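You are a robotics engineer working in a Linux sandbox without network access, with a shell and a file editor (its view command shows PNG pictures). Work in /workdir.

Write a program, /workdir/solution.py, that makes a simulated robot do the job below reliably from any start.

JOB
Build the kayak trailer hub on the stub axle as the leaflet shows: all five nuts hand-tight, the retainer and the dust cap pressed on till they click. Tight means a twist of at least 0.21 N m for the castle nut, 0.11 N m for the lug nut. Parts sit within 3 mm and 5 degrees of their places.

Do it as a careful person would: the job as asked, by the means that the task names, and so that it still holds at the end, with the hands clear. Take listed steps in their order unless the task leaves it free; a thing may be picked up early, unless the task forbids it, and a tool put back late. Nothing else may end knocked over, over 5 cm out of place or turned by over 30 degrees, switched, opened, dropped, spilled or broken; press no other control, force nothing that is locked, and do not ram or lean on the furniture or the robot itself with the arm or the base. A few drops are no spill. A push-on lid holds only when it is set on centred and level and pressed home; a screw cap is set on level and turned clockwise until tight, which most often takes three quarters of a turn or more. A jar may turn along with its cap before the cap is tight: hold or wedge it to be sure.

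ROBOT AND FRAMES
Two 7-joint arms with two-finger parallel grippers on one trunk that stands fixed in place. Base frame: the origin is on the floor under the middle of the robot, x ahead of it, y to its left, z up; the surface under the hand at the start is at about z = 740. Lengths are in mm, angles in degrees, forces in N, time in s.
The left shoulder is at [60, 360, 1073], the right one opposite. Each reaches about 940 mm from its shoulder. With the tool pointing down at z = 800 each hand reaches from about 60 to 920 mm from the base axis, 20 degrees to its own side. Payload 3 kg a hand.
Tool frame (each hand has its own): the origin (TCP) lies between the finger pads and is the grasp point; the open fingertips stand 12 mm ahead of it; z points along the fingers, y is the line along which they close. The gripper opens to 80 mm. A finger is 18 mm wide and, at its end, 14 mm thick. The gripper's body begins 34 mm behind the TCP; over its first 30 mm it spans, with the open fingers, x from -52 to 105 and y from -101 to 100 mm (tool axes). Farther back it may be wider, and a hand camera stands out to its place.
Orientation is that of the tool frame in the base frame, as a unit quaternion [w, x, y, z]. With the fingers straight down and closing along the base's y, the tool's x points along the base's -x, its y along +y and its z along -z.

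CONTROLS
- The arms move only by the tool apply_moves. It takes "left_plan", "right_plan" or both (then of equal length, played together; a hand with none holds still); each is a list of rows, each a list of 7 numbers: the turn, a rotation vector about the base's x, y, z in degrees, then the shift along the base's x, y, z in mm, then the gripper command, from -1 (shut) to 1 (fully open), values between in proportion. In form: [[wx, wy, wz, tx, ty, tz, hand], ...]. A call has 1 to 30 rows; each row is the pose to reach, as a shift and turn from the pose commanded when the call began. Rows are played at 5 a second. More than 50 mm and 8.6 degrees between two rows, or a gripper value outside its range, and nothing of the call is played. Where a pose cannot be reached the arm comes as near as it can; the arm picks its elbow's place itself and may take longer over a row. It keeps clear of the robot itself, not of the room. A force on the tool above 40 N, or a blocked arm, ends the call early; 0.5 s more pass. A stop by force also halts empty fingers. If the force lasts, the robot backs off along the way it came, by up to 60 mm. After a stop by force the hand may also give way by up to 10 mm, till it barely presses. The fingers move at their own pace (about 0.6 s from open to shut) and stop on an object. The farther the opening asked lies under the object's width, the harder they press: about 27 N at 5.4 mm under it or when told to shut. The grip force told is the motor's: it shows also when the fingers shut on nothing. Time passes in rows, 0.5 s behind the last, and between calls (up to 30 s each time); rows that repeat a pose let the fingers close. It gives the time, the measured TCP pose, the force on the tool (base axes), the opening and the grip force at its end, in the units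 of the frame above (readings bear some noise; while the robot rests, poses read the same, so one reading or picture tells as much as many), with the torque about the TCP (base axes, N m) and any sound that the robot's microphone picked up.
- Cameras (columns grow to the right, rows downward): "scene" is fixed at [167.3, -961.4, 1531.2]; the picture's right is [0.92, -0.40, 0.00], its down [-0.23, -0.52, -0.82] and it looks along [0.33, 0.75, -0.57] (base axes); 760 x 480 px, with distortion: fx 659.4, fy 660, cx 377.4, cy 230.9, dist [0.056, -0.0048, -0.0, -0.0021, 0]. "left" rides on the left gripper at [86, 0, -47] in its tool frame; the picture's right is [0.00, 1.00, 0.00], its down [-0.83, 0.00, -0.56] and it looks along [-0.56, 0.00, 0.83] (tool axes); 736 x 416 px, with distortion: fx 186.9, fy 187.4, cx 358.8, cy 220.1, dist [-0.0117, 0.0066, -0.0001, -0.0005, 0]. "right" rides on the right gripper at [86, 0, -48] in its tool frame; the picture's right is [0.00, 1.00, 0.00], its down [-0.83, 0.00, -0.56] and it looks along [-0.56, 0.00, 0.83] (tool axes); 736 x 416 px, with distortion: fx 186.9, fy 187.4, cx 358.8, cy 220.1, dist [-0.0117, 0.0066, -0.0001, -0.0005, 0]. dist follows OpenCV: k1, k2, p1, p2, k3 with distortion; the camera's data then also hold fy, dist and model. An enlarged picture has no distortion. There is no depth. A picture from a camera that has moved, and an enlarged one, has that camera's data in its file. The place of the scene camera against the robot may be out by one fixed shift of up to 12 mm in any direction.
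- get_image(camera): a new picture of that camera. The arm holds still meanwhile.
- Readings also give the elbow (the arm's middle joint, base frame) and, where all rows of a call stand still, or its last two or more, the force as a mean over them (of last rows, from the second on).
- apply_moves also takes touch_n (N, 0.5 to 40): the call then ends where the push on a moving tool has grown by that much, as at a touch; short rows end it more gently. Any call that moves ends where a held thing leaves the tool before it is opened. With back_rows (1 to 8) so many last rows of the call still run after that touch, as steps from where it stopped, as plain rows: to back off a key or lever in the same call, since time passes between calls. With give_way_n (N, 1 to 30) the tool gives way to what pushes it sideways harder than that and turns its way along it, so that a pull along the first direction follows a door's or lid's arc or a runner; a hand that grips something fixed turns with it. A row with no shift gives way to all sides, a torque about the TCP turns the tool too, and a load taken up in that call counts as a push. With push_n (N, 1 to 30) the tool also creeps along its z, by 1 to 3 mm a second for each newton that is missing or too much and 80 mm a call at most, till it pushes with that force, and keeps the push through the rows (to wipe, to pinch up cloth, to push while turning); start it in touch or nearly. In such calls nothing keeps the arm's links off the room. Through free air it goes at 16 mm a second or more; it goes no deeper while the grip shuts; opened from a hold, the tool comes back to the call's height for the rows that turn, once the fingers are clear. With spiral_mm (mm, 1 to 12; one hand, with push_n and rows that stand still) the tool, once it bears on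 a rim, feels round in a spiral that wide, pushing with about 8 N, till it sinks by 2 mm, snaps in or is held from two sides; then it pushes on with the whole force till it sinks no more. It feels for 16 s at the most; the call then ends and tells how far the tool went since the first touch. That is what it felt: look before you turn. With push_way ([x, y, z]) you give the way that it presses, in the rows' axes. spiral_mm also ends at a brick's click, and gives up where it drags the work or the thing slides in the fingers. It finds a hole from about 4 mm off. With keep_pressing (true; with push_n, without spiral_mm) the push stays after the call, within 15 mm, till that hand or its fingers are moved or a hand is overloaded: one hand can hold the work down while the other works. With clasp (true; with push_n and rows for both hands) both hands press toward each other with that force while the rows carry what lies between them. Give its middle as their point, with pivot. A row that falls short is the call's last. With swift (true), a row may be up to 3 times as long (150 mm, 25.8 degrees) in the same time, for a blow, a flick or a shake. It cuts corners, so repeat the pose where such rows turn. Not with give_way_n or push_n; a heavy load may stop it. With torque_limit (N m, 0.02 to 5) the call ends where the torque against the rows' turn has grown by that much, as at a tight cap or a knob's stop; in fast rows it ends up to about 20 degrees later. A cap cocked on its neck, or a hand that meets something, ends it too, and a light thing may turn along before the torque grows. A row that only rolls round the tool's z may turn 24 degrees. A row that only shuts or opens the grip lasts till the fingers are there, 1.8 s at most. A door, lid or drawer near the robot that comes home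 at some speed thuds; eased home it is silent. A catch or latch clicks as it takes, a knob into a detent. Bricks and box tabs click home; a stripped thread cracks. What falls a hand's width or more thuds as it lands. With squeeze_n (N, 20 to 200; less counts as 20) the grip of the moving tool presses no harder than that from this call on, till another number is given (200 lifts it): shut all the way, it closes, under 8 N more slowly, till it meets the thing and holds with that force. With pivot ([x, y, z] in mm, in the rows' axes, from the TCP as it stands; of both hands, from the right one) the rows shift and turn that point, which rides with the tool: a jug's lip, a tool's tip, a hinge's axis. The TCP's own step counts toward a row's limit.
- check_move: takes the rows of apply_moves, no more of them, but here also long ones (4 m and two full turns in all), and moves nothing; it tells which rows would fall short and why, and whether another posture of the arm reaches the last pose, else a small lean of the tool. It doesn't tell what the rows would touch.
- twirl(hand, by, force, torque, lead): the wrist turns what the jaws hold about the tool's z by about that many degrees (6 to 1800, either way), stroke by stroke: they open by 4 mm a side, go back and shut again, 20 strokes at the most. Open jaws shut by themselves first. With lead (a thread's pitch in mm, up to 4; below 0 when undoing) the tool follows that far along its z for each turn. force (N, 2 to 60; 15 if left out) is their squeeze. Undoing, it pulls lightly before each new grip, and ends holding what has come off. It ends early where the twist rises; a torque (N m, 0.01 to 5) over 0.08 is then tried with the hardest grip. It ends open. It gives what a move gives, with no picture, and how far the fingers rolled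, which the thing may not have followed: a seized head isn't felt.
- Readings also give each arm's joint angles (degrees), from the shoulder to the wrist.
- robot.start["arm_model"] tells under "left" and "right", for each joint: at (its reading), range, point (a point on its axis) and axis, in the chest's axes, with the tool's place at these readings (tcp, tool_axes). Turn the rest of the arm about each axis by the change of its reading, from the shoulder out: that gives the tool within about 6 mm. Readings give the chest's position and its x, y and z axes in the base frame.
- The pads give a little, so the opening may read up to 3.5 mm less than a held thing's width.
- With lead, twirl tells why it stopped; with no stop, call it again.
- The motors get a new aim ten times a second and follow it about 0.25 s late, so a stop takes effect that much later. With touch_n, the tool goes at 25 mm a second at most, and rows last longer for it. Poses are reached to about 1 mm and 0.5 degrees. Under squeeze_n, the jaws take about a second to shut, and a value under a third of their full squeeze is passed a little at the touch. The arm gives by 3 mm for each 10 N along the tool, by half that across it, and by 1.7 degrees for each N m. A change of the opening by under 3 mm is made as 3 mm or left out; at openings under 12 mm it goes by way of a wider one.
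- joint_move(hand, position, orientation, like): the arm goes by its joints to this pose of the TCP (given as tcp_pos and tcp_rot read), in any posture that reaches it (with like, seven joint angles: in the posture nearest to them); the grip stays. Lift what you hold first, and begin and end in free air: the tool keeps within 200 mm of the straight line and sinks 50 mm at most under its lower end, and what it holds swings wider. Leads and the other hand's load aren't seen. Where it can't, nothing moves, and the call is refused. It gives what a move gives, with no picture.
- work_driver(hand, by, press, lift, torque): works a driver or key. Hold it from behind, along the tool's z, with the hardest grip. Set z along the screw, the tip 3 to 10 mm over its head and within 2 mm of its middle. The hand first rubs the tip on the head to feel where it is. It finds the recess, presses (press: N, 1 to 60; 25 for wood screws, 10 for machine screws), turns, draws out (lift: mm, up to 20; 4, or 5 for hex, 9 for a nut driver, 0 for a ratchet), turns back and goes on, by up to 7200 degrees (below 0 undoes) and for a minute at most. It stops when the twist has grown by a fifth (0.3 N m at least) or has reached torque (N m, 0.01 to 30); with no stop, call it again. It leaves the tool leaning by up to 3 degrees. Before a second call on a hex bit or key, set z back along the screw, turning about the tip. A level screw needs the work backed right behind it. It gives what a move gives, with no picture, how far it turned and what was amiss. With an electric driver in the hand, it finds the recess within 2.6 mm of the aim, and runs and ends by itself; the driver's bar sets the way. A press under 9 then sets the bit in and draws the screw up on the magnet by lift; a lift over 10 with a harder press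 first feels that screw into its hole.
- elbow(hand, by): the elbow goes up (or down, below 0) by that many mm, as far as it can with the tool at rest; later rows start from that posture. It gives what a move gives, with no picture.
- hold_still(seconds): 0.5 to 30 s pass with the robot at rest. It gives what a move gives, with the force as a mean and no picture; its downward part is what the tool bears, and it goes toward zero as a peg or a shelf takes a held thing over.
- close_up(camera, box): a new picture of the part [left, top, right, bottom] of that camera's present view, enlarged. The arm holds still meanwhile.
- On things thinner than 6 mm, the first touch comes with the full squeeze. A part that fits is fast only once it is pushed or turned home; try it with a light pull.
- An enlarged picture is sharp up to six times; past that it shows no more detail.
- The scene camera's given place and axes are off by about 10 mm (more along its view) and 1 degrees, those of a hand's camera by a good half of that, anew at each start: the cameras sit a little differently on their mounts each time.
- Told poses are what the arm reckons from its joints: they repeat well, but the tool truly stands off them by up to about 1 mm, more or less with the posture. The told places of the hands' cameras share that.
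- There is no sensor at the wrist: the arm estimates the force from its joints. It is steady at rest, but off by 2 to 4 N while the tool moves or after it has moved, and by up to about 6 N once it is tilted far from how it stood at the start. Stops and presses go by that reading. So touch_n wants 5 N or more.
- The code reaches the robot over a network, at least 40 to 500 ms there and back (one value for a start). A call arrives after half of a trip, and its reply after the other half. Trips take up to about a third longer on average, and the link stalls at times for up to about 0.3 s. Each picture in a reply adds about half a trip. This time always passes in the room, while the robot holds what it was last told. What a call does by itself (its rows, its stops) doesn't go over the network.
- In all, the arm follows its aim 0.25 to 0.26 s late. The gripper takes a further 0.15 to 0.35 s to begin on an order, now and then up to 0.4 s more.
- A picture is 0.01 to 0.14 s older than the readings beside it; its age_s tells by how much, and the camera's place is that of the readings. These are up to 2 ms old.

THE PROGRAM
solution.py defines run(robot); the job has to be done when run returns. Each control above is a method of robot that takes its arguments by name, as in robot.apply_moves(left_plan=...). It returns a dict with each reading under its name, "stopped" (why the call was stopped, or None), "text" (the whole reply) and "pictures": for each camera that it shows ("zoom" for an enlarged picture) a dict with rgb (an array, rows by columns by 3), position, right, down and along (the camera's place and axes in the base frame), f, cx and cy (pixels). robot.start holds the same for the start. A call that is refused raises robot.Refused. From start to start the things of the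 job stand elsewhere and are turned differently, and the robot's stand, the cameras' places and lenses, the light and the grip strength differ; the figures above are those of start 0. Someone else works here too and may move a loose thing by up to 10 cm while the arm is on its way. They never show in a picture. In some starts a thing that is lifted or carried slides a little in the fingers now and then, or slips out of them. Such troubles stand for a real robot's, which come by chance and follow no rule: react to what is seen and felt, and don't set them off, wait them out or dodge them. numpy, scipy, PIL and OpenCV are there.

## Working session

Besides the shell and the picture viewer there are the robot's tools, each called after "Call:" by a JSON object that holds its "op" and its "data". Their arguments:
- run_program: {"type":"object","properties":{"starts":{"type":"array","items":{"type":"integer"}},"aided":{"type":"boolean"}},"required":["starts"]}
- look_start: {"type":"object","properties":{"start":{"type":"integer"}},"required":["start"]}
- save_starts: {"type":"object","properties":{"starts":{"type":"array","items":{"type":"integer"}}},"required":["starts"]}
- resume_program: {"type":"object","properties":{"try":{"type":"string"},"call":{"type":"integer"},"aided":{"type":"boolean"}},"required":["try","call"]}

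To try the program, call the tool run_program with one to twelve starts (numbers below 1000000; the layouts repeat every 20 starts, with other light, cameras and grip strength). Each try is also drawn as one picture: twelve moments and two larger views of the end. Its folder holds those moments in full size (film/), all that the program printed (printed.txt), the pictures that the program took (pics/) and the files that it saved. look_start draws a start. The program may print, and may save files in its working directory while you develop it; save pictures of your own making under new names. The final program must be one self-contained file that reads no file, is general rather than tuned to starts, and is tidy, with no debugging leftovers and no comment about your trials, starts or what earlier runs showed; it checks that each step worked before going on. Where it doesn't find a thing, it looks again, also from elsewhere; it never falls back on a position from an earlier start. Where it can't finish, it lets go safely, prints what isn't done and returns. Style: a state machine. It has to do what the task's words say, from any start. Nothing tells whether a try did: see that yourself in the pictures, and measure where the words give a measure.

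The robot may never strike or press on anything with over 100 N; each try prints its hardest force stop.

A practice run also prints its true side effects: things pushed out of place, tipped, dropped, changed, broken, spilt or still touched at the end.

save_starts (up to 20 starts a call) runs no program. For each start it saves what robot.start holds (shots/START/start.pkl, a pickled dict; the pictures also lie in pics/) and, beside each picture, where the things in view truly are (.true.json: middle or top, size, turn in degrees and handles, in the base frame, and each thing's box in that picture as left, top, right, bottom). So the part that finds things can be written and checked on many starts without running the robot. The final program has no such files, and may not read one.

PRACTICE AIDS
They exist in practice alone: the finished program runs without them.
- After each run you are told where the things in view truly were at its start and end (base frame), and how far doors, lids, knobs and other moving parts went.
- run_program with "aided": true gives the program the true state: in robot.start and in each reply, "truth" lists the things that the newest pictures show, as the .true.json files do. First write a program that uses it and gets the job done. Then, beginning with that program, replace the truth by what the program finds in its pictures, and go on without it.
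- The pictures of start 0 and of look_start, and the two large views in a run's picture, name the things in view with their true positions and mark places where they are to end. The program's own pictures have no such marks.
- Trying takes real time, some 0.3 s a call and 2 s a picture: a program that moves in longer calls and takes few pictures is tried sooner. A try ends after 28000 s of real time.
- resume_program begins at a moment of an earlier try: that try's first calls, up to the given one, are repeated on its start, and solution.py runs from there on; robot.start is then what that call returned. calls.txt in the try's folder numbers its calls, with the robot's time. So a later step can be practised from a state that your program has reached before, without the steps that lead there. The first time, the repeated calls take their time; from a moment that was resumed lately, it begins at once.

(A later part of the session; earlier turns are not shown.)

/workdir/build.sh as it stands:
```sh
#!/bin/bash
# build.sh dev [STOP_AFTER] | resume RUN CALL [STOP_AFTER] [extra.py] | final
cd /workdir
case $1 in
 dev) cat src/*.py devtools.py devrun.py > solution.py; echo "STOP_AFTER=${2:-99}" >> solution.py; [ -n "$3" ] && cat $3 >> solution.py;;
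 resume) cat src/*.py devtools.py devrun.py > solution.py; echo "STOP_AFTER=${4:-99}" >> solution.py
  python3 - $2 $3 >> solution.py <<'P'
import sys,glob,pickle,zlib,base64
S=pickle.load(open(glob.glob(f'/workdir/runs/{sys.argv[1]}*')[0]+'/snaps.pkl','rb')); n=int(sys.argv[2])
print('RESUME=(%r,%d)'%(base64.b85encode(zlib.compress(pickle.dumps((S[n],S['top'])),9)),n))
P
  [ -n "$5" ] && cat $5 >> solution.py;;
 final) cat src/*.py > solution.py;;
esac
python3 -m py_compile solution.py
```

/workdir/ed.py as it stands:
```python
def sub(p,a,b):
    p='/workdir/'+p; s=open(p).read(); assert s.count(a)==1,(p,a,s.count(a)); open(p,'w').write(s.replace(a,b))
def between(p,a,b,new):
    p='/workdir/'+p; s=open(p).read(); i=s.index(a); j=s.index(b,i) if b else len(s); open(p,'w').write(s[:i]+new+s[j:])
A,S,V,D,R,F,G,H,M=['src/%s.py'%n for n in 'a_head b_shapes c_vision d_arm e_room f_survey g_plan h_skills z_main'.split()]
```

```bash
cd /workdir; cat src/e_room.py src/f_survey.py; cat devtools.py devrun.py
```

```text
# ---------------------------------------------------------------- room for the hand

CELL = 2.0
GROUND = np.stack(np.meshgrid(np.arange(200, 960, CELL), np.arange(-720, 720, CELL), [TABLE + 4],
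                              indexing="ij"), -1)[:, :, 0]


def disc(radius):
    return cv2.getStructuringElement(cv2.MORPH_ELLIPSE, (2 * round(radius / CELL) + 1,) * 2)


def cells_of(points):
    """Row and column of the map cells under points."""
    cells = np.round((np.asarray(points)[..., :2] - GROUND[0, 0, :2]) / CELL).astype(int)
    return tuple(np.moveaxis(np.clip(cells, 0, np.array(GROUND.shape[:2]) - 1), -1, 0))


def footprint(points):
    mask = np.zeros(GROUND.shape[:2], np.uint8)
    rows, columns = cells_of(points)
    return cv2.fillConvexPoly(mask, cv2.convexHull(np.stack([columns, rows], -1).astype(np.int32)), 1) > 0


def box_skin(xs, ys, zs, step):
    """Points over the surface of a box."""
    axes = [np.linspace(a, b, int(np.ceil(abs(b - a) / step)) + 1) for a, b in (xs, ys, zs)]
    grid = np.stack(np.meshgrid(*axes, indexing="ij"), -1)
    outside = np.ones(grid.shape[:3], bool)
    outside[1:-1, 1:-1, 1:-1] = False
    return grid[outside]


HAND = np.concatenate([box_skin((-18, 18), (-96, 96), (-34, -55), 9), box_skin((-25, 25), (-103, 103), (-55, -100), 15),
                       box_skin((0, 93), (-23, 23), (-42, -55), 9), box_skin((-53, 0), (-23, 23), (-48, -55), 9),
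                       box_skin((-53, 106), (-23, 23), (-56, -100), 15),
                       box_skin((-50, 50), (-50, 50), (-110, -260), 20)])
FINGER = np.concatenate([box_skin((-9, 9), (0, 14.5), (FINGERTIP, -6), 4), box_skin((-10, 10), (4, 20), (-7, -14), 5),
                         box_skin((-10, 10), (9, 26), (-15, -33), 6)])


def finger_skin(gap):
    return np.concatenate([(FINGER + [0, gap / 2, 0]) * [1, side, 1] for side in (1, -1)])


def tip_drop(lean):
    """How far the lowest corner of a fingertip is under the TCP."""
    return FINGERTIP * np.cos(np.radians(lean)) + 9.0 * abs(np.sin(np.radians(lean)))


class Relief:
    """The heights over the table of everything that the hand has to keep clear of."""
    GRADES = ((2, 6), (6, 12), (12, 20))

    def __init__(self, scenery, things):
        self.heights = scenery.copy()
        for shape, frame in things:
            for solid in shape.solids:
                rings = frame.outward(solid.skin()).reshape(len(solid.outer), -1, 3)
                for band in map(np.concatenate, zip(rings, rings[1:])):
                    covered = footprint(band)
                    self.heights[covered] = np.maximum(self.heights[covered], band[:, 2].max() - TABLE)
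        self.widened = {margin: cv2.dilate(self.heights, disc(margin)) for margin in np.unique(self.GRADES)}

    def headroom(self, points, margin):
        """The least height of some points over the things within a margin round them."""
        tops = self.widened[margin][cells_of(points)]
        return np.min(points[:, 2] - TABLE - tops, initial=np.inf, where=tops > 0)

    def grade(self, pose, gap):
        """How well the hand fits in at a pose, from 0 (not at all) to 3 (easily)."""
        tool = frame_of(pose)
        fingers, hand = tool.outward(finger_skin(gap)), tool.outward(HAND)
        if hand[:, 2].min() < TABLE + 5:
            return 0
        return sum(self.headroom(fingers, near) > 2 + near / 3 and self.headroom(hand, far) > 2 + far / 2
                   for near, far in self.GRADES)


# ---------------------------------------------------------------- finding things on the table

@dataclass
class Blob:
    place: np.ndarray
    radius: float
    redness: float
    blueness: float


class Plan:
    """A picture from above, redrawn as a map of what is bare table and what is not."""

    def __init__(self, view):
        self.eye = view.camera.pos
        pixels = view.project(GROUND)
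        fingertips = view.project(view.tool.outward(np.array([9.0, 0.0, FINGERTIP + 4])))
        self.seen = view.shows(pixels) & (pixels[..., 1] < fingertips[1])
        rgb = cv2.medianBlur(view.sample(cv2.GaussianBlur(view.rgb, (0, 0), 1), pixels), 3)
        red, green, blue = np.moveaxis(np.log(rgb + np.float32(12)), -1, 0)
        light, warmth, green_cast = (red + green + blue) / 3, red - blue, green - (red + blue) / 2
        wood = self.seen & (warmth > np.percentile(warmth[self.seen], 75) - 0.14)
        warmth_off, green_off = warmth - np.median(warmth[wood]), green_cast - np.median(green_cast[wood])
        odd = np.hypot(warmth_off / np.median(warmth[wood]), green_off / 0.3)
        plain = (self.seen & (odd < 0.45)).astype(np.float32)
        usual = ((cv2.GaussianBlur(light * plain, (0, 0), 10) + 0.01 * np.median(light[wood]))
                 / (cv2.GaussianBlur(plain, (0, 0), 10) + 0.01))
        clutter = (self.seen & ((odd > 0.5) | (np.abs(light - usual) > 0.3))).astype(np.uint8)
        clutter = ndimage.binary_fill_holes(cv2.morphologyEx(clutter, cv2.MORPH_CLOSE, disc(4)))
        self.clutter = cv2.morphologyEx(clutter.astype(np.uint8), cv2.MORPH_OPEN, disc(4))
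        self.bare = self.seen & (self.clutter == 0)
        self.redness, self.blueness = warmth_off / 2 - green_off, -warmth_off

    def slide(self, points, height):
        """Move points along the lines of sight till they are at a height."""
        return self.eye + (points - self.eye) * (self.eye[2] - height) / (self.eye[2] - points[..., 2:])

    def silhouette(self, shape, frame):
        return np.any([footprint(self.slide(frame.outward(solid.skin()), GROUND[0, 0, 2])) for solid in shape.solids], 0)

    def explain(self, shape, frame):
        self.clutter[cv2.dilate(self.silhouette(shape, frame).astype(np.uint8), disc(6)) > 0] = 0

    def blobs(self):
        """Whole, free-standing patches of clutter, the widest first; explained ones drop out."""
        depth = cv2.distanceTransform(self.clutter, cv2.DIST_L2, 5) * CELL
        around = ring(0, 1, np.linspace(0, 2 * np.pi, 36, endpoint=False))
        while depth.max() > 6:
            cell = np.unravel_index(depth.argmax(), depth.shape)
            place, radius = GROUND[cell], float(depth[cell])
            distance = np.linalg.norm(GROUND - place, axis=-1)
            whole = self.seen[cells_of(place + (radius + 10) * around)].all()
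            alone = self.clutter[cells_of(place + (1.4 * radius + 14) * around)].mean() < 0.5
            if self.clutter[cell] and whole and alone and radius < 95 and apart(place, self.eye) < 270:
                patch = distance < radius
                yield Blob(place, radius, np.percentile(self.redness[patch], 80), np.percentile(self.blueness[patch], 70))
            depth[distance < 1.4 * radius + 9] = 0


@dataclass(eq=False)
class Item:
    """A thing that has been found. `stud` is where a lug nut sits on the hub."""
    kind: Kind
    frame: Frame
    score: float = 1.0
    loose: bool = True
    stud: int = None
    clicked: bool = False

    @property
    def middle(self):
        return self.kind.middle(self.frame)

    @property
    def lying(self):
        return 45 < self.frame.tilt < 135


# How things rest on the table: kind, tilt, height of the underside, height of the outline, its radius from, to.
STANCES = ((SEAL, 0, 0, 4, 20, 36), (INNER, 0, 0, 7, 10, 36), (OUTER, 0, 0, 10, 10, 36), (WASHER, 0, STAND_TOP, 12, 9, 42),
           (WASHER, 0, 0, 3, 9, 30), (CASTLE, 0, 0, 8, 10, 26), (RETAINER, 0, 0, 6, 16, 32), (LUG, 90, 0, 9, 0, 24),
           (LUG, 0, 0, 15, 0, 24), (CAP, 0, 0, 17, 18, 40), (HUB, 0, 0, 70, 62, 95), (AXLE, 0, 0, 6, 42, 66))


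def dome_right(view, frame):
    """A lying lug nut mirrors the table, so its outline hardly tells its ends apart; the gleam of its dome does."""
    def gleam(lug):
        crown = lattice((1, 3, 0), 1.0) @ turn("z", bearing_of(lug.axis)).T + lug.outward(26.5 * UP) + 8.2 * UP
        red, _, blue = view.sample(view.image, view.project(crown)[None])[0].mean(0)
        return 2 * blue - red

    return max((frame, frame @ Frame(24 * UP, turn("x", 180))), key=gleam)


def resting_fit(view, kind, guesses, span, tries=3):
    """The best placement of a part that rests in the way of the guesses, within a span of them."""
    match = fit(view, kind, guesses, (span, span, 0), [5, 5, 1, 0.1, 0.1, 10 if kind.period else 0.01], tries=tries)
    eye, (place, rot) = view.camera.pos, (match.frame.pos, match.frame.rot)
    match.frame = Frame(eye + (place - eye) * (eye[2] - guesses[0].pos[2]) / (eye[2] - place[2]), rot)
    if kind is LUG and 45 < match.frame.tilt < 135:
        match.frame = dome_right(view, match.frame)
    return match


def identify(view, plan, blob):
    """The thing that explains a blob best, or None."""
    found = []
    for kind, tilt, floor, crest, least, most in STANCES:
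        wrong_colour = (kind is RETAINER) != (blob.blueness > 0.6) or (kind is SEAL and blob.redness < 0.15)
        if least < blob.radius <= most and not wrong_colour:
            place, span = plan.slide(blob.place, TABLE + crest), 18 if most > 40 else 12
            guesses = [kind.resting(place, tilt, yaw, TABLE + floor)
                       for yaw in np.arange(0, 360 if tilt == 90 else kind.period or 1, 15)]
            match = resting_fit(view, kind, guesses, span, tries=4)
            filled = 1 - plan.bare[plan.silhouette(kind, match.frame)].mean()
            if match.score > (0.4 if least > 40 else 0.55) and filled > 0.7:
                found.append(Item(kind, match.frame, match.score, loose=kind is not AXLE))
    return max(found, key=lambda item: item.score, default=None)


class Table:
    """What is known of the table: the things on it, its free top and the scenery behind."""

    def __init__(self):
        self.items, self.plans = [], []
        self.top = np.zeros(GROUND.shape[:2], bool)
        self.scenery = np.zeros(GROUND.shape[:2], np.float32)

    def find(self, kind, loose=None):
        return sorted((item for item in self.items if item.kind is kind and loose in (None, item.loose)),
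                      key=lambda item: -item.score)

    def forget(self, item):
        self.items = [other for other in self.items if other is not item]

    def study(self, arm):
        """Take in what a hand camera sees from high above."""
        plan = Plan(arm.look((arm.tool() @ arm.mount).outward(np.array([0.0, -76.0, 300.0])), 216))
        self.plans.append(plan)
        for item in self.items:
            if item.loose and plan.bare[plan.silhouette(item.kind, item.frame)].mean() > 0.85:
                self.forget(item)
            elif item.kind is not STAND or self.find(WASHER):
                plan.explain(item.kind, item.frame)
        for blob in plan.blobs():
            item = identify(arm.look(blob.place, max(42, 1.6 * blob.radius)), plan, blob)
            if item and all(apart(item.middle, other.middle) > 18 for other in self.items if other.kind is not STAND):
                self.items.append(item)
                plan.explain(item.kind, item.frame)
                if item.kind is WASHER and item.frame.pos[2] > TABLE + STAND_TOP / 2:
                    self.items = [other for other in self.items if other.kind is not STAND]
                    self.items.append(Item(STAND, upright(item.middle, TABLE), loose=False))
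                    plan.explain(STAND, self.items[-1].frame)

    def chart(self):
        """Map the free top, and the leaflet and what else stands behind the work, from the views so far."""
        for plan in self.plans:
            for item in self.items:
                plan.explain(item.kind, item.frame)
        clutter, bare = sum(plan.clutter for plan in self.plans), sum(plan.bare.astype(int) for plan in self.plans)
        seen = np.any([plan.seen for plan in self.plans], 0)
        other = cv2.morphologyEx((~seen | (clutter > 0) & (clutter >= bare)).astype(np.uint8), cv2.MORPH_OPEN, disc(12))
        axle = self.find(AXLE)[0].frame.pos
        labels, _ = ndimage.label(other == 0)
        self.top = labels == labels[cells_of(axle)]
        x = GROUND[..., 0]
        foot = ndimage.minimum_filter1d(np.where(~self.top & (x > axle[0] + 80), x, x.max()).min(0), 15)
        self.scenery = np.clip(2.0 * (x - foot + 4), 0, 280).astype(np.float32)

    def relief(self, without=(), more=()):
        return Relief(self.scenery, [(item.kind, item.frame) for item in self.items if item not in without] + list(more))


import pickle, time, sys, traceback, os
LOG=[]; OUT=[]
def P(*a):
    s=' '.join(str(x) for x in a); OUT.append(s); open('trace.txt','a').write(s+'\n')
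def caller(n=2): return sys._getframe(n).f_code.co_name
_look=Arm.look
def look(self,point,half,tag=''):
    v=_look(self,point,half)
    ok,buf=cv2.imencode('.png',v.rgb)
    v.entry=dict(tag=tag or caller(),side=self.side,png=buf,f=v.f,cx=v.centre[0],cy=v.centre[1],campos=v.camera.pos,camrot=v.camera.rot,toolpos=v.tool.pos,toolrot=v.tool.rot,gap=float(self.reading('finger_gap')),t=self.readings['time_s'],fits=[],n=len(LOG))
    LOG.append(v.entry); return v
Arm.look=look
def save(): pickle.dump(LOG,open('log.pkl','wb'))
def fmt(m): return f"{m.frame.pos.round(2)} tilt {m.frame.tilt:.1f} yaw {m.frame.yaw:.1f} score {m.score:.2f}"
_fit=fit
def fit(view,shape,*a,**k):
    m=_fit(view,shape,*a,**k); name=getattr(shape,'name',type(shape).__name__)
    view.entry['fits'].append((name,m.frame.pos,m.frame.rot,m.score))
    who=caller(3) if caller()=='resting_fit' else caller()
    if who not in ('identify','calibrate'): P('   fit',view.entry['n'],who,name,fmt(m))
    return m
def show(a,tag=''):
    r=a.readings; h=a.side
    P('  ',tag,'t',r['time_s'],'p',r[h+'_tcp_pos'],'yaw %.1f'%pose_of(a.tool(),a.pose[3])[3],'F',r[h+'_wrist_force'],'T',r[h+'_wrist_torque'],'gap',r[h+'_finger_gap'],r.get('heard',''),(r['stopped'] or '')[:150])


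class Counted:
    def __init__(s,r): s._r=r; s.n=0; s.truth=None; s.start=r.start; s.Refused=r.Refused
    def __getattr__(s,k):
        f=getattr(s._r,k)
        def g(*a,**kw):
            s.n+=1; r=f(*a,**kw)
            if r.get('truth'): s.truth=r['truth']
            return r
        return g
def true_near(robot,place,r=80):
    for t in robot.truth or []:
        if apart(t['centre'],place)<r: P('      TRUE',t['name'],t['centre'],'yaw',t['yaw'],'tilt',t['tilt'],t['foot_top_z'])
def true_all(b):
    if b.robot.truth is None: return
    b.robot.get_image(camera='scene'); k=LEAFLET[min(b.step,11)].name.split()[-1]
    P('      TRUE',[(t['centre'],t['tilt']) for t in b.robot.truth if k in t['name']])
def spy(cls,name,after):
    f=getattr(cls,name)
    def g(self,*a,**k):
        r=f(self,*a,**k); after(self,r,*a); return r
    setattr(cls,name,g)
spy(Arm,'calibrate',lambda a,r:P('   calib',a.side,(a.mount.pos-a.told_mount.pos).round(2),'%.2f'%r))
spy(Arm,'play',lambda a,r,*_:(r or 'heard' in a.readings) and show(a,'play'))
spy(Arm,'untwist',lambda a,r:P('   untwist',a.side,a.reading('joint angles')))
spy(Arm,'can_follow',lambda a,r,*g:r or P('   cannot follow',a.side,[x.round() for x in g[1::2]]))
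spy(Bench,'gauge',lambda b,r,a:P('   gauge',a.side,a.axle and a.axle.pos.round(2)))
spy(Bench,'in_hand',lambda b,r,a:P('   held',a.load.held.pos.round(2),np.degrees(a.load.held.axis[:2]).round(1),'gap',a.reading('finger_gap')))
def _ins(b,r,a,i):
    P('   inspect',i.kind.name,'high',r if r is None else round(r,2),'off',(i.frame.pos-b.seat_of(a,i).pos)[:2].round(2)); true_near(a.robot,i.middle,12)
spy(Bench,'inspect',_ins)
spy(Arm,'trim',lambda a,r,g:P('   trim',(pose_of(a.tool(),g[3])-g).round(2),a.reading('joint angles').round()))
spy(Arm,'play',lambda a,r,*_:sys._getframe(2).f_code.co_name=='tighten' and not r and show(a,'step'))
spy(Bench,'let_go',lambda b,r,a:show(a,'let go'))
def _state(name):
    f=getattr(HubBuilder,name)
    def g(self):
        t0=time.process_time()
        if name!='choose': P(name.upper(),'call',self.robot.n,'t',max(a.readings['time_s'] for a in self.bench.arms),LEAFLET[min(self.step,11)].name)
        snap(self,name)
        try: r=f(self)
        except (Setback,self.robot.Refused) as e:
            P('   SETBACK',e); true_all(self); raise
        if name=='choose' and r is State.FETCH:
            e=self.errand; P('CHOOSE',e.item.kind.name,e.arm.side,e.grasp.round(),'cost %.1f'%e.cost,'put',None if e.put is None else e.put.round(),'cpu %.1f'%(time.process_time()-t0),e.arm.reading('joint angles').round())
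        if name in('survey','search'):
            for i in self.table.items: P('   item',i.kind.name,i.middle.round(1),'tilt %.0f yaw %.0f score %.2f'%(i.frame.tilt,i.frame.yaw,i.score))
        if name=='secure' and self.step==STOP_AFTER: return State.END
        return r
    setattr(HubBuilder,name,g)
for _n in 'survey choose search fetch set_down mount secure recover finish'.split(): _state(_n)
KINDS={k.name:k for k in (*LEAFLET,AXLE,STAND)}
def _fr(f): return f and (f.pos,f.rot)
def snap(b,name):
    if name=='survey': return
    T=b.table; ix=lambda i: T.items.index(i) if i in T.items else None; e=b.errand
    st=dict(state=name,step=b.step,items=[(i.kind.name,_fr(i.frame),i.score,i.loose,i.stud) for i in T.items],mounted=ix(b.mounted),
        arms=[(_fr(a.mount),_fr(a.axle),a.gap,a.sounds[:],a.load and (ix(a.load.item),_fr(a.load.held),a.load.width)) for a in b.bench.arms],
        errand=e and (b.bench.arms.index(e.arm),ix(e.item),e.grasp,e.width,e.cost,e.put))
    SNAPS[b.robot.n]=st
    if 'top' not in SNAPS: SNAPS['top']=(np.packbits(T.top),T.scenery.astype(np.uint16))
SNAPS={}
def restore(b,blob,n):
    import zlib,base64
    st,(top,scen)=pickle.loads(zlib.decompress(base64.b85decode(blob))); T=b.table; F=lambda f:f and Frame(*f)
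    T.top=np.unpackbits(top)[:T.top.size].reshape(T.top.shape)>0; T.scenery=scen.astype(np.float32)
    T.items=[Item(KINDS[k],F(f),s,l,d) for k,f,s,l,d in st['items']]; it=lambda i:None if i is None else T.items[i]
    b.step=st['step']; b.mounted=it(st['mounted'])
    for a,(m,x,g,s,l) in zip(b.bench.arms,st['arms']): a.mount,a.axle,a.gap,a.sounds,a.load=F(m),F(x),g,s,l and Load(it(l[0]),F(l[1]),l[2])
    e=st['errand']
    if e and e[1] is not None: b.errand=Errand(b.bench.arms[e[0]],it(e[1]),*e[2:])
    b.robot.n+=n; first=State[st['state'].upper()]; sv=b.survey
    def once(): b.survey=sv; return first
    b.survey=once
STOP_AFTER=99; RESUME=None; EXPERIMENT=None
def run(robot):
    np.set_printoptions(suppress=True,linewidth=200)
    b=HubBuilder(Counted(robot)); t0=time.time()
    if RESUME: restore(b,*RESUME)
    try: EXPERIMENT(b) if EXPERIMENT else b.run()
    except Exception: P(traceback.format_exc()); print(traceback.format_exc()[-600:])
    finally:
        save(); pickle.dump(SNAPS,open('snaps.pkl','wb')); print('step',b.step,'calls',b.robot.n,'real %.0f'%(time.time()-t0),'cpu %.0f'%time.process_time())
```

```bash
cd /workdir; sed -i 's/^    clicked: bool = False\n//' src/f_survey.py; python3 - <<'P'
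from ed import *
sub(F,"    clicked: bool = False\n","")
P
./build.sh dev; wc -l solution.py
```

```text
1697 solution.py
```

Call:
{"op": "run_program", "data": {"starts": [3,4,6,7,8,9,10,11,12,13,15,19], "aided": true}}

```text
start 3: the program ran to its end; ended at 1751 s after 1104 calls; force stops 0; side effects: none; picture: runs/036_start3/film.png
truly, at the start (base frame, mm): grease seal middle [400.0, 268.0, 744.0], turned -98.0 degrees; taper bearing middle [620.0, 51.0, 748.0], turned -179.0 degrees; taper bearing middle [458.0, -236.0, 747.0], turned -75.0 degrees; alloy wheel hub middle [495.0, 137.0, 786.0], turned 92.0 degrees; spindle washer middle [643.0, -210.0, 760.0], turned -94.0 degrees; castle nut middle [393.0, 3.0, 749.0], turned 45.0 degrees; blue nut retainer middle [421.0, -369.0, 746.0], turned 72.0 degrees; lug nut middle [461.0, 369.0, 749.0], turned 99.0 degrees; lug nut middle [337.0, 76.0, 749.0], turned -157.0 degrees; lug nut middle [540.0, -172.0, 749.0], turned 172.0 degrees; lug nut middle [534.0, -276.0, 749.0], turned 57.0 degrees; dust cap middle [370.0, -119.0, 756.0], turned 2.0 degrees; leaflet middle [825.0, 51.0, 873.0], turned -97.0 degrees; washer stand middle [643.0, -210.0, 752.0], turned -94.0 degrees
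truly, at the end (base frame, mm): grease seal middle [500.0, -50.0, 776.0], turned -83.0 degrees; taper bearing middle [500.0, -50.0, 787.0], turned 74.0 degrees; taper bearing middle [500.0, -50.0, 843.0], turned -96.0 degrees; alloy wheel hub middle [500.0, -50.0, 817.0], turned 89.0 degrees; spindle washer middle [500.0, -50.0, 852.0], turned -155.0 degrees; castle nut middle [500.0, -50.0, 863.0], turned 11.0 degrees; blue nut retainer middle [500.0, -50.0, 868.0], turned 73.0 degrees; lug nut middle [465.0, -13.0, 857.0], turned 104.0 degrees; lug nut middle [535.0, -86.0, 857.0], turned 163.0 degrees; lug nut middle [464.0, -85.0, 857.0], turned -106.0 degrees; lug nut middle [537.0, -15.0, 857.0], turned -106.0 degrees; dust cap middle [500.0, -50.0, 868.0], turned 1.0 degrees; work gloves middle [866.0, 448.0, 753.0], turned -82.0 degrees
The hub is built.
step 12 calls 1104 real 2728 cpu 41

start 4: the program ran to its end; ended at 2311 s after 1552 calls; force stops 0; side effects: none; picture: runs/036_start4/film.png
truly, at the start (base frame, mm): grease seal middle [492.0, -15.0, 744.0], turned -160.0 degrees; taper bearing middle [360.0, 328.0, 748.0], turned 41.0 degrees; taper bearing middle [385.0, -40.0, 747.0], turned -65.0 degrees; alloy wheel hub middle [493.0, 259.0, 786.0], turned -93.0 degrees; spindle washer middle [642.0, -62.0, 760.0], turned -101.0 degrees; castle nut middle [348.0, 152.0, 749.0], turned 94.0 degrees; blue nut retainer middle [385.0, 52.0, 746.0], turned 7.0 degrees; lug nut middle [563.0, 402.0, 749.0], turned -109.0 degrees; lug nut middle [329.0, 226.0, 749.0], turned 23.0 degrees; lug nut middle [514.0, -161.0, 749.0], turned 150.0 degrees; lug nut middle [354.0, -174.0, 749.0], turned 159.0 degrees; dust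 cap middle [661.0, 171.0, 756.0], turned 17.0 degrees; washer stand middle [642.0, -62.0, 752.0], turned -101.0 degrees
truly, at the end (base frame, mm): grease seal middle [500.0, 100.0, 776.0], turned -116.0 degrees; taper bearing middle [500.0, 99.0, 787.0], turned 42.0 degrees; taper bearing middle [500.0, 100.0, 843.0], turned -32.0 degrees; alloy wheel hub middle [500.0, 100.0, 817.0], turned -95.0 degrees; spindle washer middle [500.0, 99.0, 852.0], turned 8.0 degrees; castle nut middle [500.0, 100.0, 863.0], turned 158.0 degrees; blue nut retainer middle [500.0, 100.0, 868.0], turned 65.0 degrees; lug nut middle [533.0, 61.0, 857.0], turned 100.0 degrees; lug nut middle [461.0, 67.0, 857.0], turned -170.0 degrees; lug nut middle [467.0, 139.0, 857.0], turned -19.0 degrees; lug nut middle [538.0, 133.0, 857.0], turned 129.0 degrees; dust cap middle [500.0, 100.0, 868.0], turned 28.0 degrees; wheel chock middle [900.0, -420.0, 790.0], turned -96.0 degrees
Setback: the hub does not go onto its seat
Setback: the hub does not go onto its seat
Setback: the hub does not go onto its seat
Setback: the hub does not go onto its seat
Setback: the hub does not go onto its seat
Setback: the right arm did not get there: stopped in row 5 (right hand): the held thing left the tool; the commanded pose is now the measured one
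Setback: the left arm did not get there: stopped in row 6 (left hand): the held thing left the tool; the commanded pose is now the measured one
The hub is built.
step 12 calls 1552 real 3542 cpu 49

start 6: the program ran to its end; ended at 496 s after 358 calls; force stops 0; side effects: none; picture: runs/036_start6/film.png
truly, at the start (base frame, mm): grease seal middle [470.0, -5.0, 744.0], turned 46.0 degrees; taper bearing middle [627.0, 169.0, 748.0], turned -109.0 degrees; taper bearing middle [564.0, -235.0, 747.0], turned -63.0 degrees; alloy wheel hub middle [592.0, 363.0, 786.0], turned -11.0 degrees; spindle washer middle [702.0, -181.0, 760.0], turned -65.0 degrees; castle nut middle [502.0, -133.0, 749.0], turned -100.0 degrees; blue nut retainer middle [682.0, -55.0, 746.0], turned -118.0 degrees; lug nut middle [760.0, -24.0, 749.0], turned -169.0 degrees; lug nut middle [497.0, 94.0, 749.0], turned 111.0 degrees; lug nut middle [526.0, -326.0, 749.0], turned 121.0 degrees; lug nut middle [500.0, -204.0, 749.0], turned -64.0 degrees; dust cap middle [702.0, -400.0, 756.0], turned 145.0 degrees
truly, at the end (base frame, mm): grease seal middle [599.0, -50.0, 779.0], turned 2.0 degrees; taper bearing middle [600.0, -50.0, 849.0], turned -94.0 degrees; taper bearing middle [564.0, -235.0, 747.0], turned -63.0 degrees; alloy wheel hub middle [592.0, 363.0, 786.0], turned -11.0 degrees; spindle washer middle [702.0, -181.0, 760.0], turned -65.0 degrees; castle nut middle [502.0, -133.0, 749.0], turned -100.0 degrees; blue nut retainer middle [682.0, -55.0, 746.0], turned -118.0 degrees; lug nut middle [760.0, -24.0, 749.0], turned -169.0 degrees; lug nut middle [497.0, 94.0, 749.0], turned 111.0 degrees; lug nut middle [526.0, -326.0, 749.0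], turned 121.0 degrees; lug nut middle [500.0, -204.0, 749.0], turned -64.0 degrees; dust cap middle [702.0, -400.0, 756.0], turned 145.0 degrees
Setback: the inner bearing is not seen on its seat
The inner bearing is not found.
Not done: inner bearing, hub, outer bearing, washer, castle nut, retainer, lug nut, lug nut, lug nut, lug nut, dust cap.
step 1 calls 358 real 458 cpu 28

start 7: the program ran to its end; ended at 2645 s after 1766 calls; force stops 0; side effects: lug nut on the floor; picture: runs/036_start7/film.png
truly, at the start (base frame, mm): grease seal middle [715.0, -79.0, 744.0], turned -150.0 degrees; taper bearing middle [535.0, 407.0, 748.0], turned -180.0 degrees; taper bearing middle [551.0, -99.0, 747.0], turned -101.0 degrees; alloy wheel hub middle [695.0, 168.0, 786.0], turned -70.0 degrees; spindle washer middle [578.0, -211.0, 760.0], turned -103.0 degrees; castle nut middle [754.0, 36.0, 749.0], turned -17.0 degrees; blue nut retainer middle [782.0, -232.0, 746.0], turned 172.0 degrees; lug nut middle [420.0, 60.0, 749.0], turned -175.0 degrees; lug nut middle [544.0, 295.0, 749.0], turned 70.0 degrees; lug nut middle [542.0, -365.0, 749.0], turned -14.0 degrees; lug nut middle [431.0, -200.0, 749.0], turned 32.0 degrees; dust cap middle [461.0, -46.0, 756.0], turned 44.0 degrees; washer stand middle [578.0, -211.0, 752.0], turned -103.0 degrees
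truly, at the end (base frame, mm): grease seal middle [600.0, 0.0, 776.0], turned 178.0 degrees; taper bearing middle [600.0, 0.0, 787.0], turned -178.0 degrees; taper bearing middle [600.0, 0.0, 843.0], turned -166.0 degrees; alloy wheel hub middle [600.0, 0.0, 817.0], turned -83.0 degrees; spindle washer middle [601.0, 0.0, 852.0], turned -143.0 degrees; castle nut middle [600.0, 0.0, 863.0], turned 137.0 degrees; blue nut retainer middle [600.0, 0.0, 868.0], turned 166.0 degrees; lug nut middle [-379.0, 526.0, 10.0], turned 130.0 degrees; lug nut middle [560.0, 31.0, 857.0], turned 113.0 degrees; lug nut middle [631.0, 40.0, 857.0], turned -158.0 degrees; lug nut middle [569.0, -40.0, 857.0], turned -158.0 degrees; dust cap middle [461.0, -46.0, 756.0], turned 44.0 degrees; washer stand middle [578.0, -211.0, 752.0], turned -103.0 degrees
Setback: the hub does not go onto its seat
Setback: the hub does not go onto its seat
Setback: the hub does not go onto its seat
Setback: the hub does not go onto its seat
Setback: the hub does not go onto its seat
Setback: the hub does not go onto its seat
Setback: the hub does not go onto its seat
Setback: the hub does not go onto its seat
Setback: the right arm did not get there: stopped in row 11 (right hand): the held thing left the tool; the commanded pose is now the measured one
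The lug nut is not found.
Not done: lug nut, dust cap.
step 10 calls 1766 real 3651 cpu 58

start 8: the program ran to its end; ended at 1175 s after 920 calls; force stops 0; side effects: none; picture: runs/036_start8/film.png
truly, at the start (base frame, mm): grease seal middle [602.0, 144.0, 744.0], turned -166.0 degrees; taper bearing middle [379.0, 58.0, 748.0], turned -69.0 degrees; taper bearing middle [473.0, -345.0, 747.0], turned -73.0 degrees; alloy wheel hub middle [587.0, -4.0, 786.0], turned 108.0 degrees; spindle washer middle [601.0, -376.0, 760.0], turned -128.0 degrees; castle nut middle [600.0, -259.0, 749.0], turned -166.0 degrees; blue nut retainer middle [607.0, -153.0, 746.0], turned 165.0 degrees; lug nut middle [393.0, -224.0, 749.0], turned -79.0 degrees; lug nut middle [418.0, 205.0, 749.0], turned -68.0 degrees; lug nut middle [515.0, -118.0, 749.0], turned 156.0 degrees; lug nut middle [392.0, -368.0, 749.0], turned -135.0 degrees; dust cap middle [345.0, -116.0, 756.0], turned -129.0 degrees; washer stand middle [601.0, -376.0, 752.0], turned -128.0 degrees; leaflet middle [833.0, -285.0, 873.0], turned -95.0 degrees
truly, at the end (base frame, mm): grease seal middle [500.0, -200.0, 777.0], turned 164.0 degrees; taper bearing middle [500.0, -200.0, 789.0], turned -129.0 degrees; taper bearing middle [473.0, -345.0, 747.0], turned -73.0 degrees; alloy wheel hub middle [590.0, -1.0, 786.0], turned 124.0 degrees; spindle washer middle [601.0, -376.0, 760.0], turned -128.0 degrees; castle nut middle [600.0, -259.0, 749.0], turned -166.0 degrees; blue nut retainer middle [607.0, -153.0, 746.0], turned 165.0 degrees; lug nut middle [530.0, -480.0, 750.0], turned -59.0 degrees; lug nut middle [418.0, 205.0, 749.0], turned -68.0 degrees;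 lug nut middle [515.0, -118.0, 749.0], turned 156.0 degrees; lug nut middle [392.0, -368.0, 749.0], turned -135.0 degrees; dust cap middle [345.0, -116.0, 756.0], turned -129.0 degrees; washer stand middle [601.0, -376.0, 752.0], turned -128.0 degrees; leaflet middle [833.0, -285.0, 873.0], turned -95.0 degrees; work gloves middle [866.0, 298.0, 753.0], turned -82.0 degrees
Setback: the hub is not in the fingers as it should be
Setback: the left arm did not get there: stopped in row 1 (right hand): the held thing left the tool; the commanded pose is now the measured one
Setback: the right arm did not get there: stopped in row 3 (right hand): the held thing left the tool; the commanded pose is now the measured one
Setback: the right arm did not get there: stopped in row 3 (right hand): the held thing left the tool; the commanded pose is now the measured one
Not done: hub, outer bearing, washer, castle nut, retainer, lug nut, lug nut, lug nut, lug nut, dust cap.
step 2 calls 920 real 1123 cpu 86

start 9: the program ran to its end; ended at 211 s after 210 calls; force stops 0; side effects: none; picture: runs/036_start9/film.png
truly, at the start (base frame, mm): grease seal middle [696.0, -72.0, 744.0], turned 23.0 degrees; taper bearing middle [510.0, 429.0, 748.0], turned 28.0 degrees; taper bearing middle [536.0, -65.0, 747.0], turned -90.0 degrees; alloy wheel hub middle [722.0, 248.0, 786.0], turned -66.0 degrees; spindle washer middle [779.0, -9.0, 760.0], turned -78.0 degrees; castle nut middle [796.0, -125.0, 749.0], turned 103.0 degrees; blue nut retainer middle [672.0, -264.0, 746.0], turned 11.0 degrees; lug nut middle [602.0, 423.0, 749.0], turned 128.0 degrees; lug nut middle [511.0, 152.0, 749.0], turned -11.0 degrees; lug nut middle [555.0, -259.0, 749.0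], turned -70.0 degrees; lug nut middle [627.0, -170.0, 749.0], turned -59.0 degrees; dust cap middle [546.0, -154.0, 756.0], turned 103.0 degrees; washer stand middle [779.0, -9.0, 752.0], turned -78.0 degrees
truly, at the end (base frame, mm): grease seal middle [696.0, -72.0, 744.0], turned 23.0 degrees; taper bearing middle [510.0, 429.0, 748.0], turned 28.0 degrees; taper bearing middle [536.0, -65.0, 747.0], turned -90.0 degrees; alloy wheel hub middle [722.0, 248.0, 786.0], turned -66.0 degrees; spindle washer middle [779.0, -9.0, 760.0], turned -78.0 degrees; castle nut middle [796.0, -125.0, 749.0], turned 103.0 degrees; blue nut retainer middle [672.0, -264.0, 746.0], turned 11.0 degrees; lug nut middle [602.0, 423.0, 749.0], turned 128.0 degrees; lug nut middle [511.0, 152.0, 749.0], turned -11.0 degrees; lug nut middle [555.0, -259.0, 749.0], turned -70.0 degrees; lug nut middle [627.0, -170.0, 749.0], turned -59.0 degrees; dust cap middle [546.0, -154.0, 756.0], turned 103.0 degrees
Setback: the left camera does not show the fingers clearly
Setback: the left camera does not show the fingers clearly
Setback: the left camera does not show the fingers clearly
Setback: the left camera does not show the fingers clearly
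Setback: the left camera does not show the fingers clearly
Setback: the left camera does not show the fingers clearly
Setback: the left camera does not show the fingers clearly
Setback: the left camera does not show the fingers clearly
Setback: the left camera does not show the fingers clearly
Not done: grease seal, inner bearing, hub, outer bearing, washer, castle nut, retainer, lug nut, lug nut, lug nut, lug nut, dust cap.
step 0 calls 210 real 282 cpu 33

start 10: the program ran to its end; ended at 1825 s after 1083 calls; force stops 0; side effects: none; picture: runs/036_start10/film.png
truly, at the start (base frame, mm): grease seal middle [551.0, 459.0, 744.0], turned 84.0 degrees; taper bearing middle [577.0, 230.0, 748.0], turned -95.0 degrees; taper bearing middle [428.0, 50.0, 747.0], turned -70.0 degrees; alloy wheel hub middle [693.0, 312.0, 786.0], turned 169.0 degrees; spindle washer middle [587.0, -45.0, 760.0], turned -118.0 degrees; castle nut middle [478.0, -21.0, 749.0], turned 42.0 degrees; blue nut retainer middle [454.0, -232.0, 746.0], turned 142.0 degrees; lug nut middle [553.0, 382.0, 749.0], turned 175.0 degrees; lug nut middle [746.0, 492.0, 749.0], turned -9.0 degrees; lug nut middle [485.0, 155.0, 749.0], turned 123.0 degrees; lug nut middle [654.0, -155.0, 749.0], turned 161.0 degrees; dust cap middle [735.0, 181.0, 756.0], turned 50.0 degrees; washer stand middle [587.0, -45.0, 752.0], turned -118.0 degrees
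truly, at the end (base frame, mm): grease seal middle [600.0, 100.0, 776.0], turned 71.0 degrees; taper bearing middle [600.0, 100.0, 787.0], turned -140.0 degrees; taper bearing middle [600.0, 100.0, 843.0], turned -34.0 degrees; alloy wheel hub middle [601.0, 100.0, 817.0], turned -177.0 degrees; spindle washer middle [601.0, 100.0, 852.0], turned -160.0 degrees; castle nut middle [600.0, 100.0, 863.0], turned -2.0 degrees; blue nut retainer middle [600.0, 100.0, 868.0], turned 132.0 degrees; lug nut middle [563.0, 134.0, 857.0], turned 108.0 degrees; lug nut middle [638.0, 66.0, 857.0], turned 108.0 degrees; lug nut middle [567.0, 62.0, 857.0], turned -163.0 degrees; lug nut middle [635.0, 137.0, 857.0], turned -102.0 degrees; dust cap middle [601.0, 100.0, 868.0], turned 67.0 degrees
The hub is built.
step 12 calls 1083 real 2954 cpu 36

start 11: the program ran to its end; ended at 511 s after 436 calls; force stops 0; side effects: none; picture: runs/036_start11/film.png
truly, at the start (base frame, mm): grease seal middle [481.0, 32.0, 744.0], turned -149.0 degrees; taper bearing middle [446.0, 120.0, 748.0], turned -96.0 degrees; taper bearing middle [531.0, -190.0, 747.0], turned -89.0 degrees; alloy wheel hub middle [577.0, 262.0, 786.0], turned 78.0 degrees; spindle washer middle [662.0, -203.0, 760.0], turned -108.0 degrees; castle nut middle [562.0, -114.0, 749.0], turned -124.0 degrees; blue nut retainer middle [736.0, -89.0, 746.0], turned 84.0 degrees; lug nut middle [705.0, 17.0, 749.0], turned -23.0 degrees; lug nut middle [498.0, -47.0, 749.0], turned -160.0 degrees; lug nut middle [436.0, -324.0, 749.0], turned 168.0 degrees; lug nut middle [445.0, -118.0, 749.0], turned -173.0 degrees; dust cap middle [457.0, -213.0, 756.0], turned 71.0 degrees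; washer stand middle [662.0, -203.0, 752.0], turned -108.0 degrees; leaflet middle [919.0, 52.0, 873.0], turned -89.0 degrees
truly, at the end (base frame, mm): grease seal middle [601.0, 0.0, 781.0], turned -103.0 degrees; taper bearing middle [600.0, 0.0, 812.0], turned -67.0 degrees; taper bearing middle [531.0, -190.0, 747.0], turned -89.0 degrees; alloy wheel hub middle [517.0, 192.0, 788.0], turned 88.0 degrees; spindle washer middle [662.0, -203.0, 760.0], turned -108.0 degrees; castle nut middle [562.0, -114.0, 749.0], turned -124.0 degrees; blue nut retainer middle [736.0, -89.0, 746.0], turned 84.0 degrees; lug nut middle [769.0, -329.0, 750.0], turned 137.0 degrees; lug nut middle [498.0, -47.0, 749.0], turned -160.0 degrees; lug nut middle [436.0, -324.0, 749.0], turned 168.0 degrees; lug nut middle [445.0, -118.0, 749.0], turned -173.0 degrees; dust cap middle [457.0, -213.0, 756.0], turned 71.0 degrees; washer stand middle [662.0, -203.0, 752.0], turned -108.0 degrees
Setback: the hub does not go onto its seat
Setback: the left arm did not get there: stopped in row 9 (left hand): the held thing left the tool; the commanded pose is now the measured one
The hub is not found.
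Not done: hub, outer bearing, washer, castle nut, retainer, lug nut, lug nut, lug nut, lug nut, dust cap.
step 2 calls 436 real 572 cpu 37

start 12: the program ran to its end; ended at 1802 s after 1234 calls; force stops 0; side effects: none; picture: runs/036_start12/film.png
truly, at the start (base frame, mm): grease seal middle [477.0, 234.0, 744.0], turned -69.0 degrees; taper bearing middle [453.0, 140.0, 748.0], turned 164.0 degrees; taper bearing middle [504.0, -186.0, 747.0], turned -71.0 degrees; alloy wheel hub middle [687.0, -5.0, 786.0], turned -100.0 degrees; spindle washer middle [642.0, -186.0, 760.0], turned -63.0 degrees; castle nut middle [476.0, -5.0, 749.0], turned 175.0 degrees; blue nut retainer middle [764.0, -205.0, 746.0], turned -19.0 degrees; lug nut middle [542.0, 151.0, 749.0], turned 11.0 degrees; lug nut middle [729.0, 157.0, 749.0], turned -162.0 degrees; lug nut middle [515.0, -251.0, 749.0], turned -81.0 degrees; lug nut middle [521.0, -390.0, 749.0], turned -150.0 degrees; dust cap middle [413.0, -186.0, 756.0], turned -90.0 degrees; washer stand middle [642.0, -186.0, 752.0], turned -63.0 degrees
truly, at the end (base frame, mm): grease seal middle [600.0, 0.0, 776.0], turned -67.0 degrees; taper bearing middle [600.0, 0.0, 787.0], turned -166.0 degrees; taper bearing middle [600.0, 0.0, 842.0], turned -123.0 degrees; alloy wheel hub middle [600.0, 0.0, 817.0], turned 78.0 degrees; spindle washer middle [600.0, 0.0, 852.0], turned -89.0 degrees; castle nut middle [600.0, 0.0, 863.0], turned 145.0 degrees; blue nut retainer middle [600.0, 0.0, 868.0], turned -45.0 degrees; lug nut middle [628.0, -42.0, 857.0], turned 154.0 degrees; lug nut middle [572.0, 43.0, 857.0], turned 94.0 degrees; lug nut middle [643.0, 28.0, 857.0], turned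 -117.0 degrees; lug nut middle [558.0, -27.0, 857.0], turned -117.0 degrees; dust cap middle [600.0, 0.0, 868.0], turned -42.0 degrees
The hub is built.
step 12 calls 1234 real 2833 cpu 47

start 13: the program ran to its end; ended at 275 s after 239 calls; force stops 0; side effects: none; picture: runs/036_start13/film.png
truly, at the start (base frame, mm): grease seal middle [462.0, 166.0, 744.0], turned 149.0 degrees; taper bearing middle [451.0, 308.0, 748.0], turned -3.0 degrees; taper bearing middle [503.0, -77.0, 747.0], turned -119.0 degrees; alloy wheel hub middle [649.0, 258.0, 786.0], turned -26.0 degrees; spindle washer middle [717.0, -48.0, 760.0], turned -65.0 degrees; castle nut middle [464.0, -5.0, 749.0], turned -109.0 degrees; blue nut retainer middle [705.0, 106.0, 746.0], turned -168.0 degrees; lug nut middle [494.0, 455.0, 749.0], turned -101.0 degrees; lug nut middle [498.0, 404.0, 749.0], turned -175.0 degrees; lug nut middle [709.0, -158.0, 749.0], turned -150.0 degrees; lug nut middle [554.0, -207.0, 749.0], turned -101.0 degrees; dust cap middle [643.0, -201.0, 756.0], turned -10.0 degrees; washer stand middle [717.0, -48.0, 752.0], turned -65.0 degrees
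truly, at the end (base frame, mm): grease seal middle [600.0, 100.0, 778.0], turned 170.0 degrees; taper bearing middle [600.0, 100.0, 789.0], turned 18.0 degrees; taper bearing middle [503.0, -77.0, 747.0], turned -119.0 degrees; alloy wheel hub middle [649.0, 258.0, 786.0], turned -26.0 degrees; spindle washer middle [717.0, -48.0, 760.0], turned -65.0 degrees; castle nut middle [464.0, -5.0, 749.0], turned -109.0 degrees; blue nut retainer middle [705.0, 106.0, 746.0], turned -168.0 degrees; lug nut middle [494.0, 455.0, 749.0], turned -101.0 degrees; lug nut middle [498.0, 404.0, 749.0], turned -175.0 degrees; lug nut middle [709.0, -158.0, 749.0], turned -150.0 degrees; lug nut middle [554.0, -207.0, 749.0], turned -101.0 degrees; dust cap middle [643.0, -201.0, 756.0], turned -10.0 degrees; washer stand middle [717.0, -48.0, 752.0], turned -65.0 degrees; leaflet middle [917.0, 28.0, 873.0], turned -81.0 degrees
Setback: the left arm was stopped: stopped in row 10 (left hand): the held thing left the tool; the commanded pose is now the measured one
Traceback (most recent call last):
  File "solution.py", line 1693, in run
    try: EXPERIMENT(b) if EXPERIMENT else b.run()
                                          ~~~~~^^
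  File "solution.py", line 1446, in run
    state = getattr(self, state.name.lower())()
  File "solution.py", line 1654, in g
    try: r=f(self)
           ~^^^^^^
  File "solution.py", line 1501, in search
    self.mounted, self.lost, self.lost.loose = self.lost, None, False
                             ^^^^^^^^^^^^^^^
AttributeError: 'NoneType' object has no attribute 'loose' and no __dict__ for setting new attributes

step 1 calls 239 real 298 cpu 20

start 15: the program ran to its end; ended at 2646 s after 1712 calls; force stops 0; side effects: none; picture: runs/036_start15/film.png
truly, at the start (base frame, mm): grease seal middle [458.0, 172.0, 744.0], turned -85.0 degrees; taper bearing middle [441.0, 90.0, 748.0], turned 57.0 degrees; taper bearing middle [386.0, -29.0, 747.0], turned -101.0 degrees; alloy wheel hub middle [655.0, 60.0, 786.0], turned -107.0 degrees; spindle washer middle [537.0, -123.0, 760.0], turned -77.0 degrees; castle nut middle [471.0, -318.0, 749.0], turned 168.0 degrees; blue nut retainer middle [390.0, -397.0, 746.0], turned -102.0 degrees; lug nut middle [490.0, 376.0, 749.0], turned -160.0 degrees; lug nut middle [619.0, 332.0, 749.0], turned -94.0 degrees; lug nut middle [373.0, -216.0, 749.0], turned 169.0 degrees; lug nut middle [664.0, -147.0, 749.0], turned -136.0 degrees; dust cap middle [714.0, -242.0, 756.0], turned 9.0 degrees; washer stand middle [537.0, -123.0, 752.0], turned -77.0 degrees
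truly, at the end (base frame, mm): grease seal middle [550.0, 0.0, 776.0], turned -41.0 degrees; taper bearing middle [550.0, -1.0, 787.0], turned 88.0 degrees; taper bearing middle [550.0, 0.0, 843.0], turned -151.0 degrees; alloy wheel hub middle [550.0, 0.0, 817.0], turned -94.0 degrees; spindle washer middle [550.0, -1.0, 852.0], turned -154.0 degrees; castle nut middle [550.0, 0.0, 863.0], turned 109.0 degrees; blue nut retainer middle [550.0, 0.0, 868.0], turned -103.0 degrees; lug nut middle [517.0, 38.0, 857.0], turned 102.0 degrees; lug nut middle [588.0, 33.0, 857.0], turned 12.0 degrees; lug nut middle [584.0, -38.0, 857.0], turned 146.0 degrees; lug nut middle [512.0, -34.0, 857.0], turned -109.0 degrees; dust cap middle [550.0, 0.0, 868.0], turned -9.0 degrees
Setback: the hub does not go onto its seat
Setback: the hub does not go onto its seat
Setback: the hub does not go onto its seat
Setback: the hub does not go onto its seat
Setback: the right arm did not get there: stopped in row 7 (right hand): the held thing left the tool; the commanded pose is now the measured one
Setback: the right arm did not get there: stopped in row 12 (right hand): the held thing left the tool; the commanded pose is now the measured one
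The hub is built.
step 12 calls 1712 real 3579 cpu 58

start 19: the program ran to its end; ended at 1744 s after 1015 calls; force stops 0; side effects: none; picture: runs/036_start19/film.png
truly, at the start (base frame, mm): grease seal middle [512.0, -20.0, 744.0], turned 131.0 degrees; taper bearing middle [628.0, 400.0, 748.0], turned -78.0 degrees; taper bearing middle [591.0, -116.0, 747.0], turned -100.0 degrees; alloy wheel hub middle [766.0, 466.0, 786.0], turned -81.0 degrees; spindle washer middle [764.0, -39.0, 760.0], turned -72.0 degrees; castle nut middle [776.0, 128.0, 749.0], turned -132.0 degrees; blue nut retainer middle [625.0, -207.0, 746.0], turned 17.0 degrees; lug nut middle [520.0, 461.0, 749.0], turned -63.0 degrees; lug nut middle [554.0, 302.0, 749.0], turned 118.0 degrees; lug nut middle [609.0, 29.0, 749.0], turned 147.0 degrees; lug nut middle [587.0, -53.0, 749.0], turned 75.0 degrees; dust cap middle [713.0, -140.0, 756.0], turned -150.0 degrees
truly, at the end (base frame, mm): grease seal middle [650.0, 100.0, 776.0], turned 101.0 degrees; taper bearing middle [650.0, 100.0, 787.0], turned -80.0 degrees; taper bearing middle [650.0, 100.0, 843.0], turned -142.0 degrees; alloy wheel hub middle [651.0, 100.0, 817.0], turned -84.0 degrees; spindle washer middle [650.0, 101.0, 852.0], turned -101.0 degrees; castle nut middle [650.0, 100.0, 863.0], turned -102.0 degrees; blue nut retainer middle [650.0, 100.0, 868.0], turned 10.0 degrees; lug nut middle [611.0, 132.0, 857.0], turned 111.0 degrees; lug nut middle [690.0, 68.0, 857.0], turned 112.0 degrees; lug nut middle [609.0, 29.0, 749.0], turned 147.0 degrees; lug nut middle [619.0, 61.0, 857.0], turned -99.0 degrees; dust cap middle [713.0, -140.0, 756.0], turned -150.0 degrees
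Setback: the lug nut is not home
Setback: the hand cannot get at the lug nut
Setback: the hand cannot get at the lug nut
Setback: the hand cannot get at the lug nut
Setback: the hand cannot get at the lug nut
Setback: the hand cannot get at the lug nut
Setback: the hand cannot get at the lug nut
Setback: the hand cannot get at the lug nut
Setback: the hand cannot get at the lug nut
Setback: the hand cannot get at the lug nut
Not done: lug nut, dust cap.
step 10 calls 1015 real 2829 cpu 39
```

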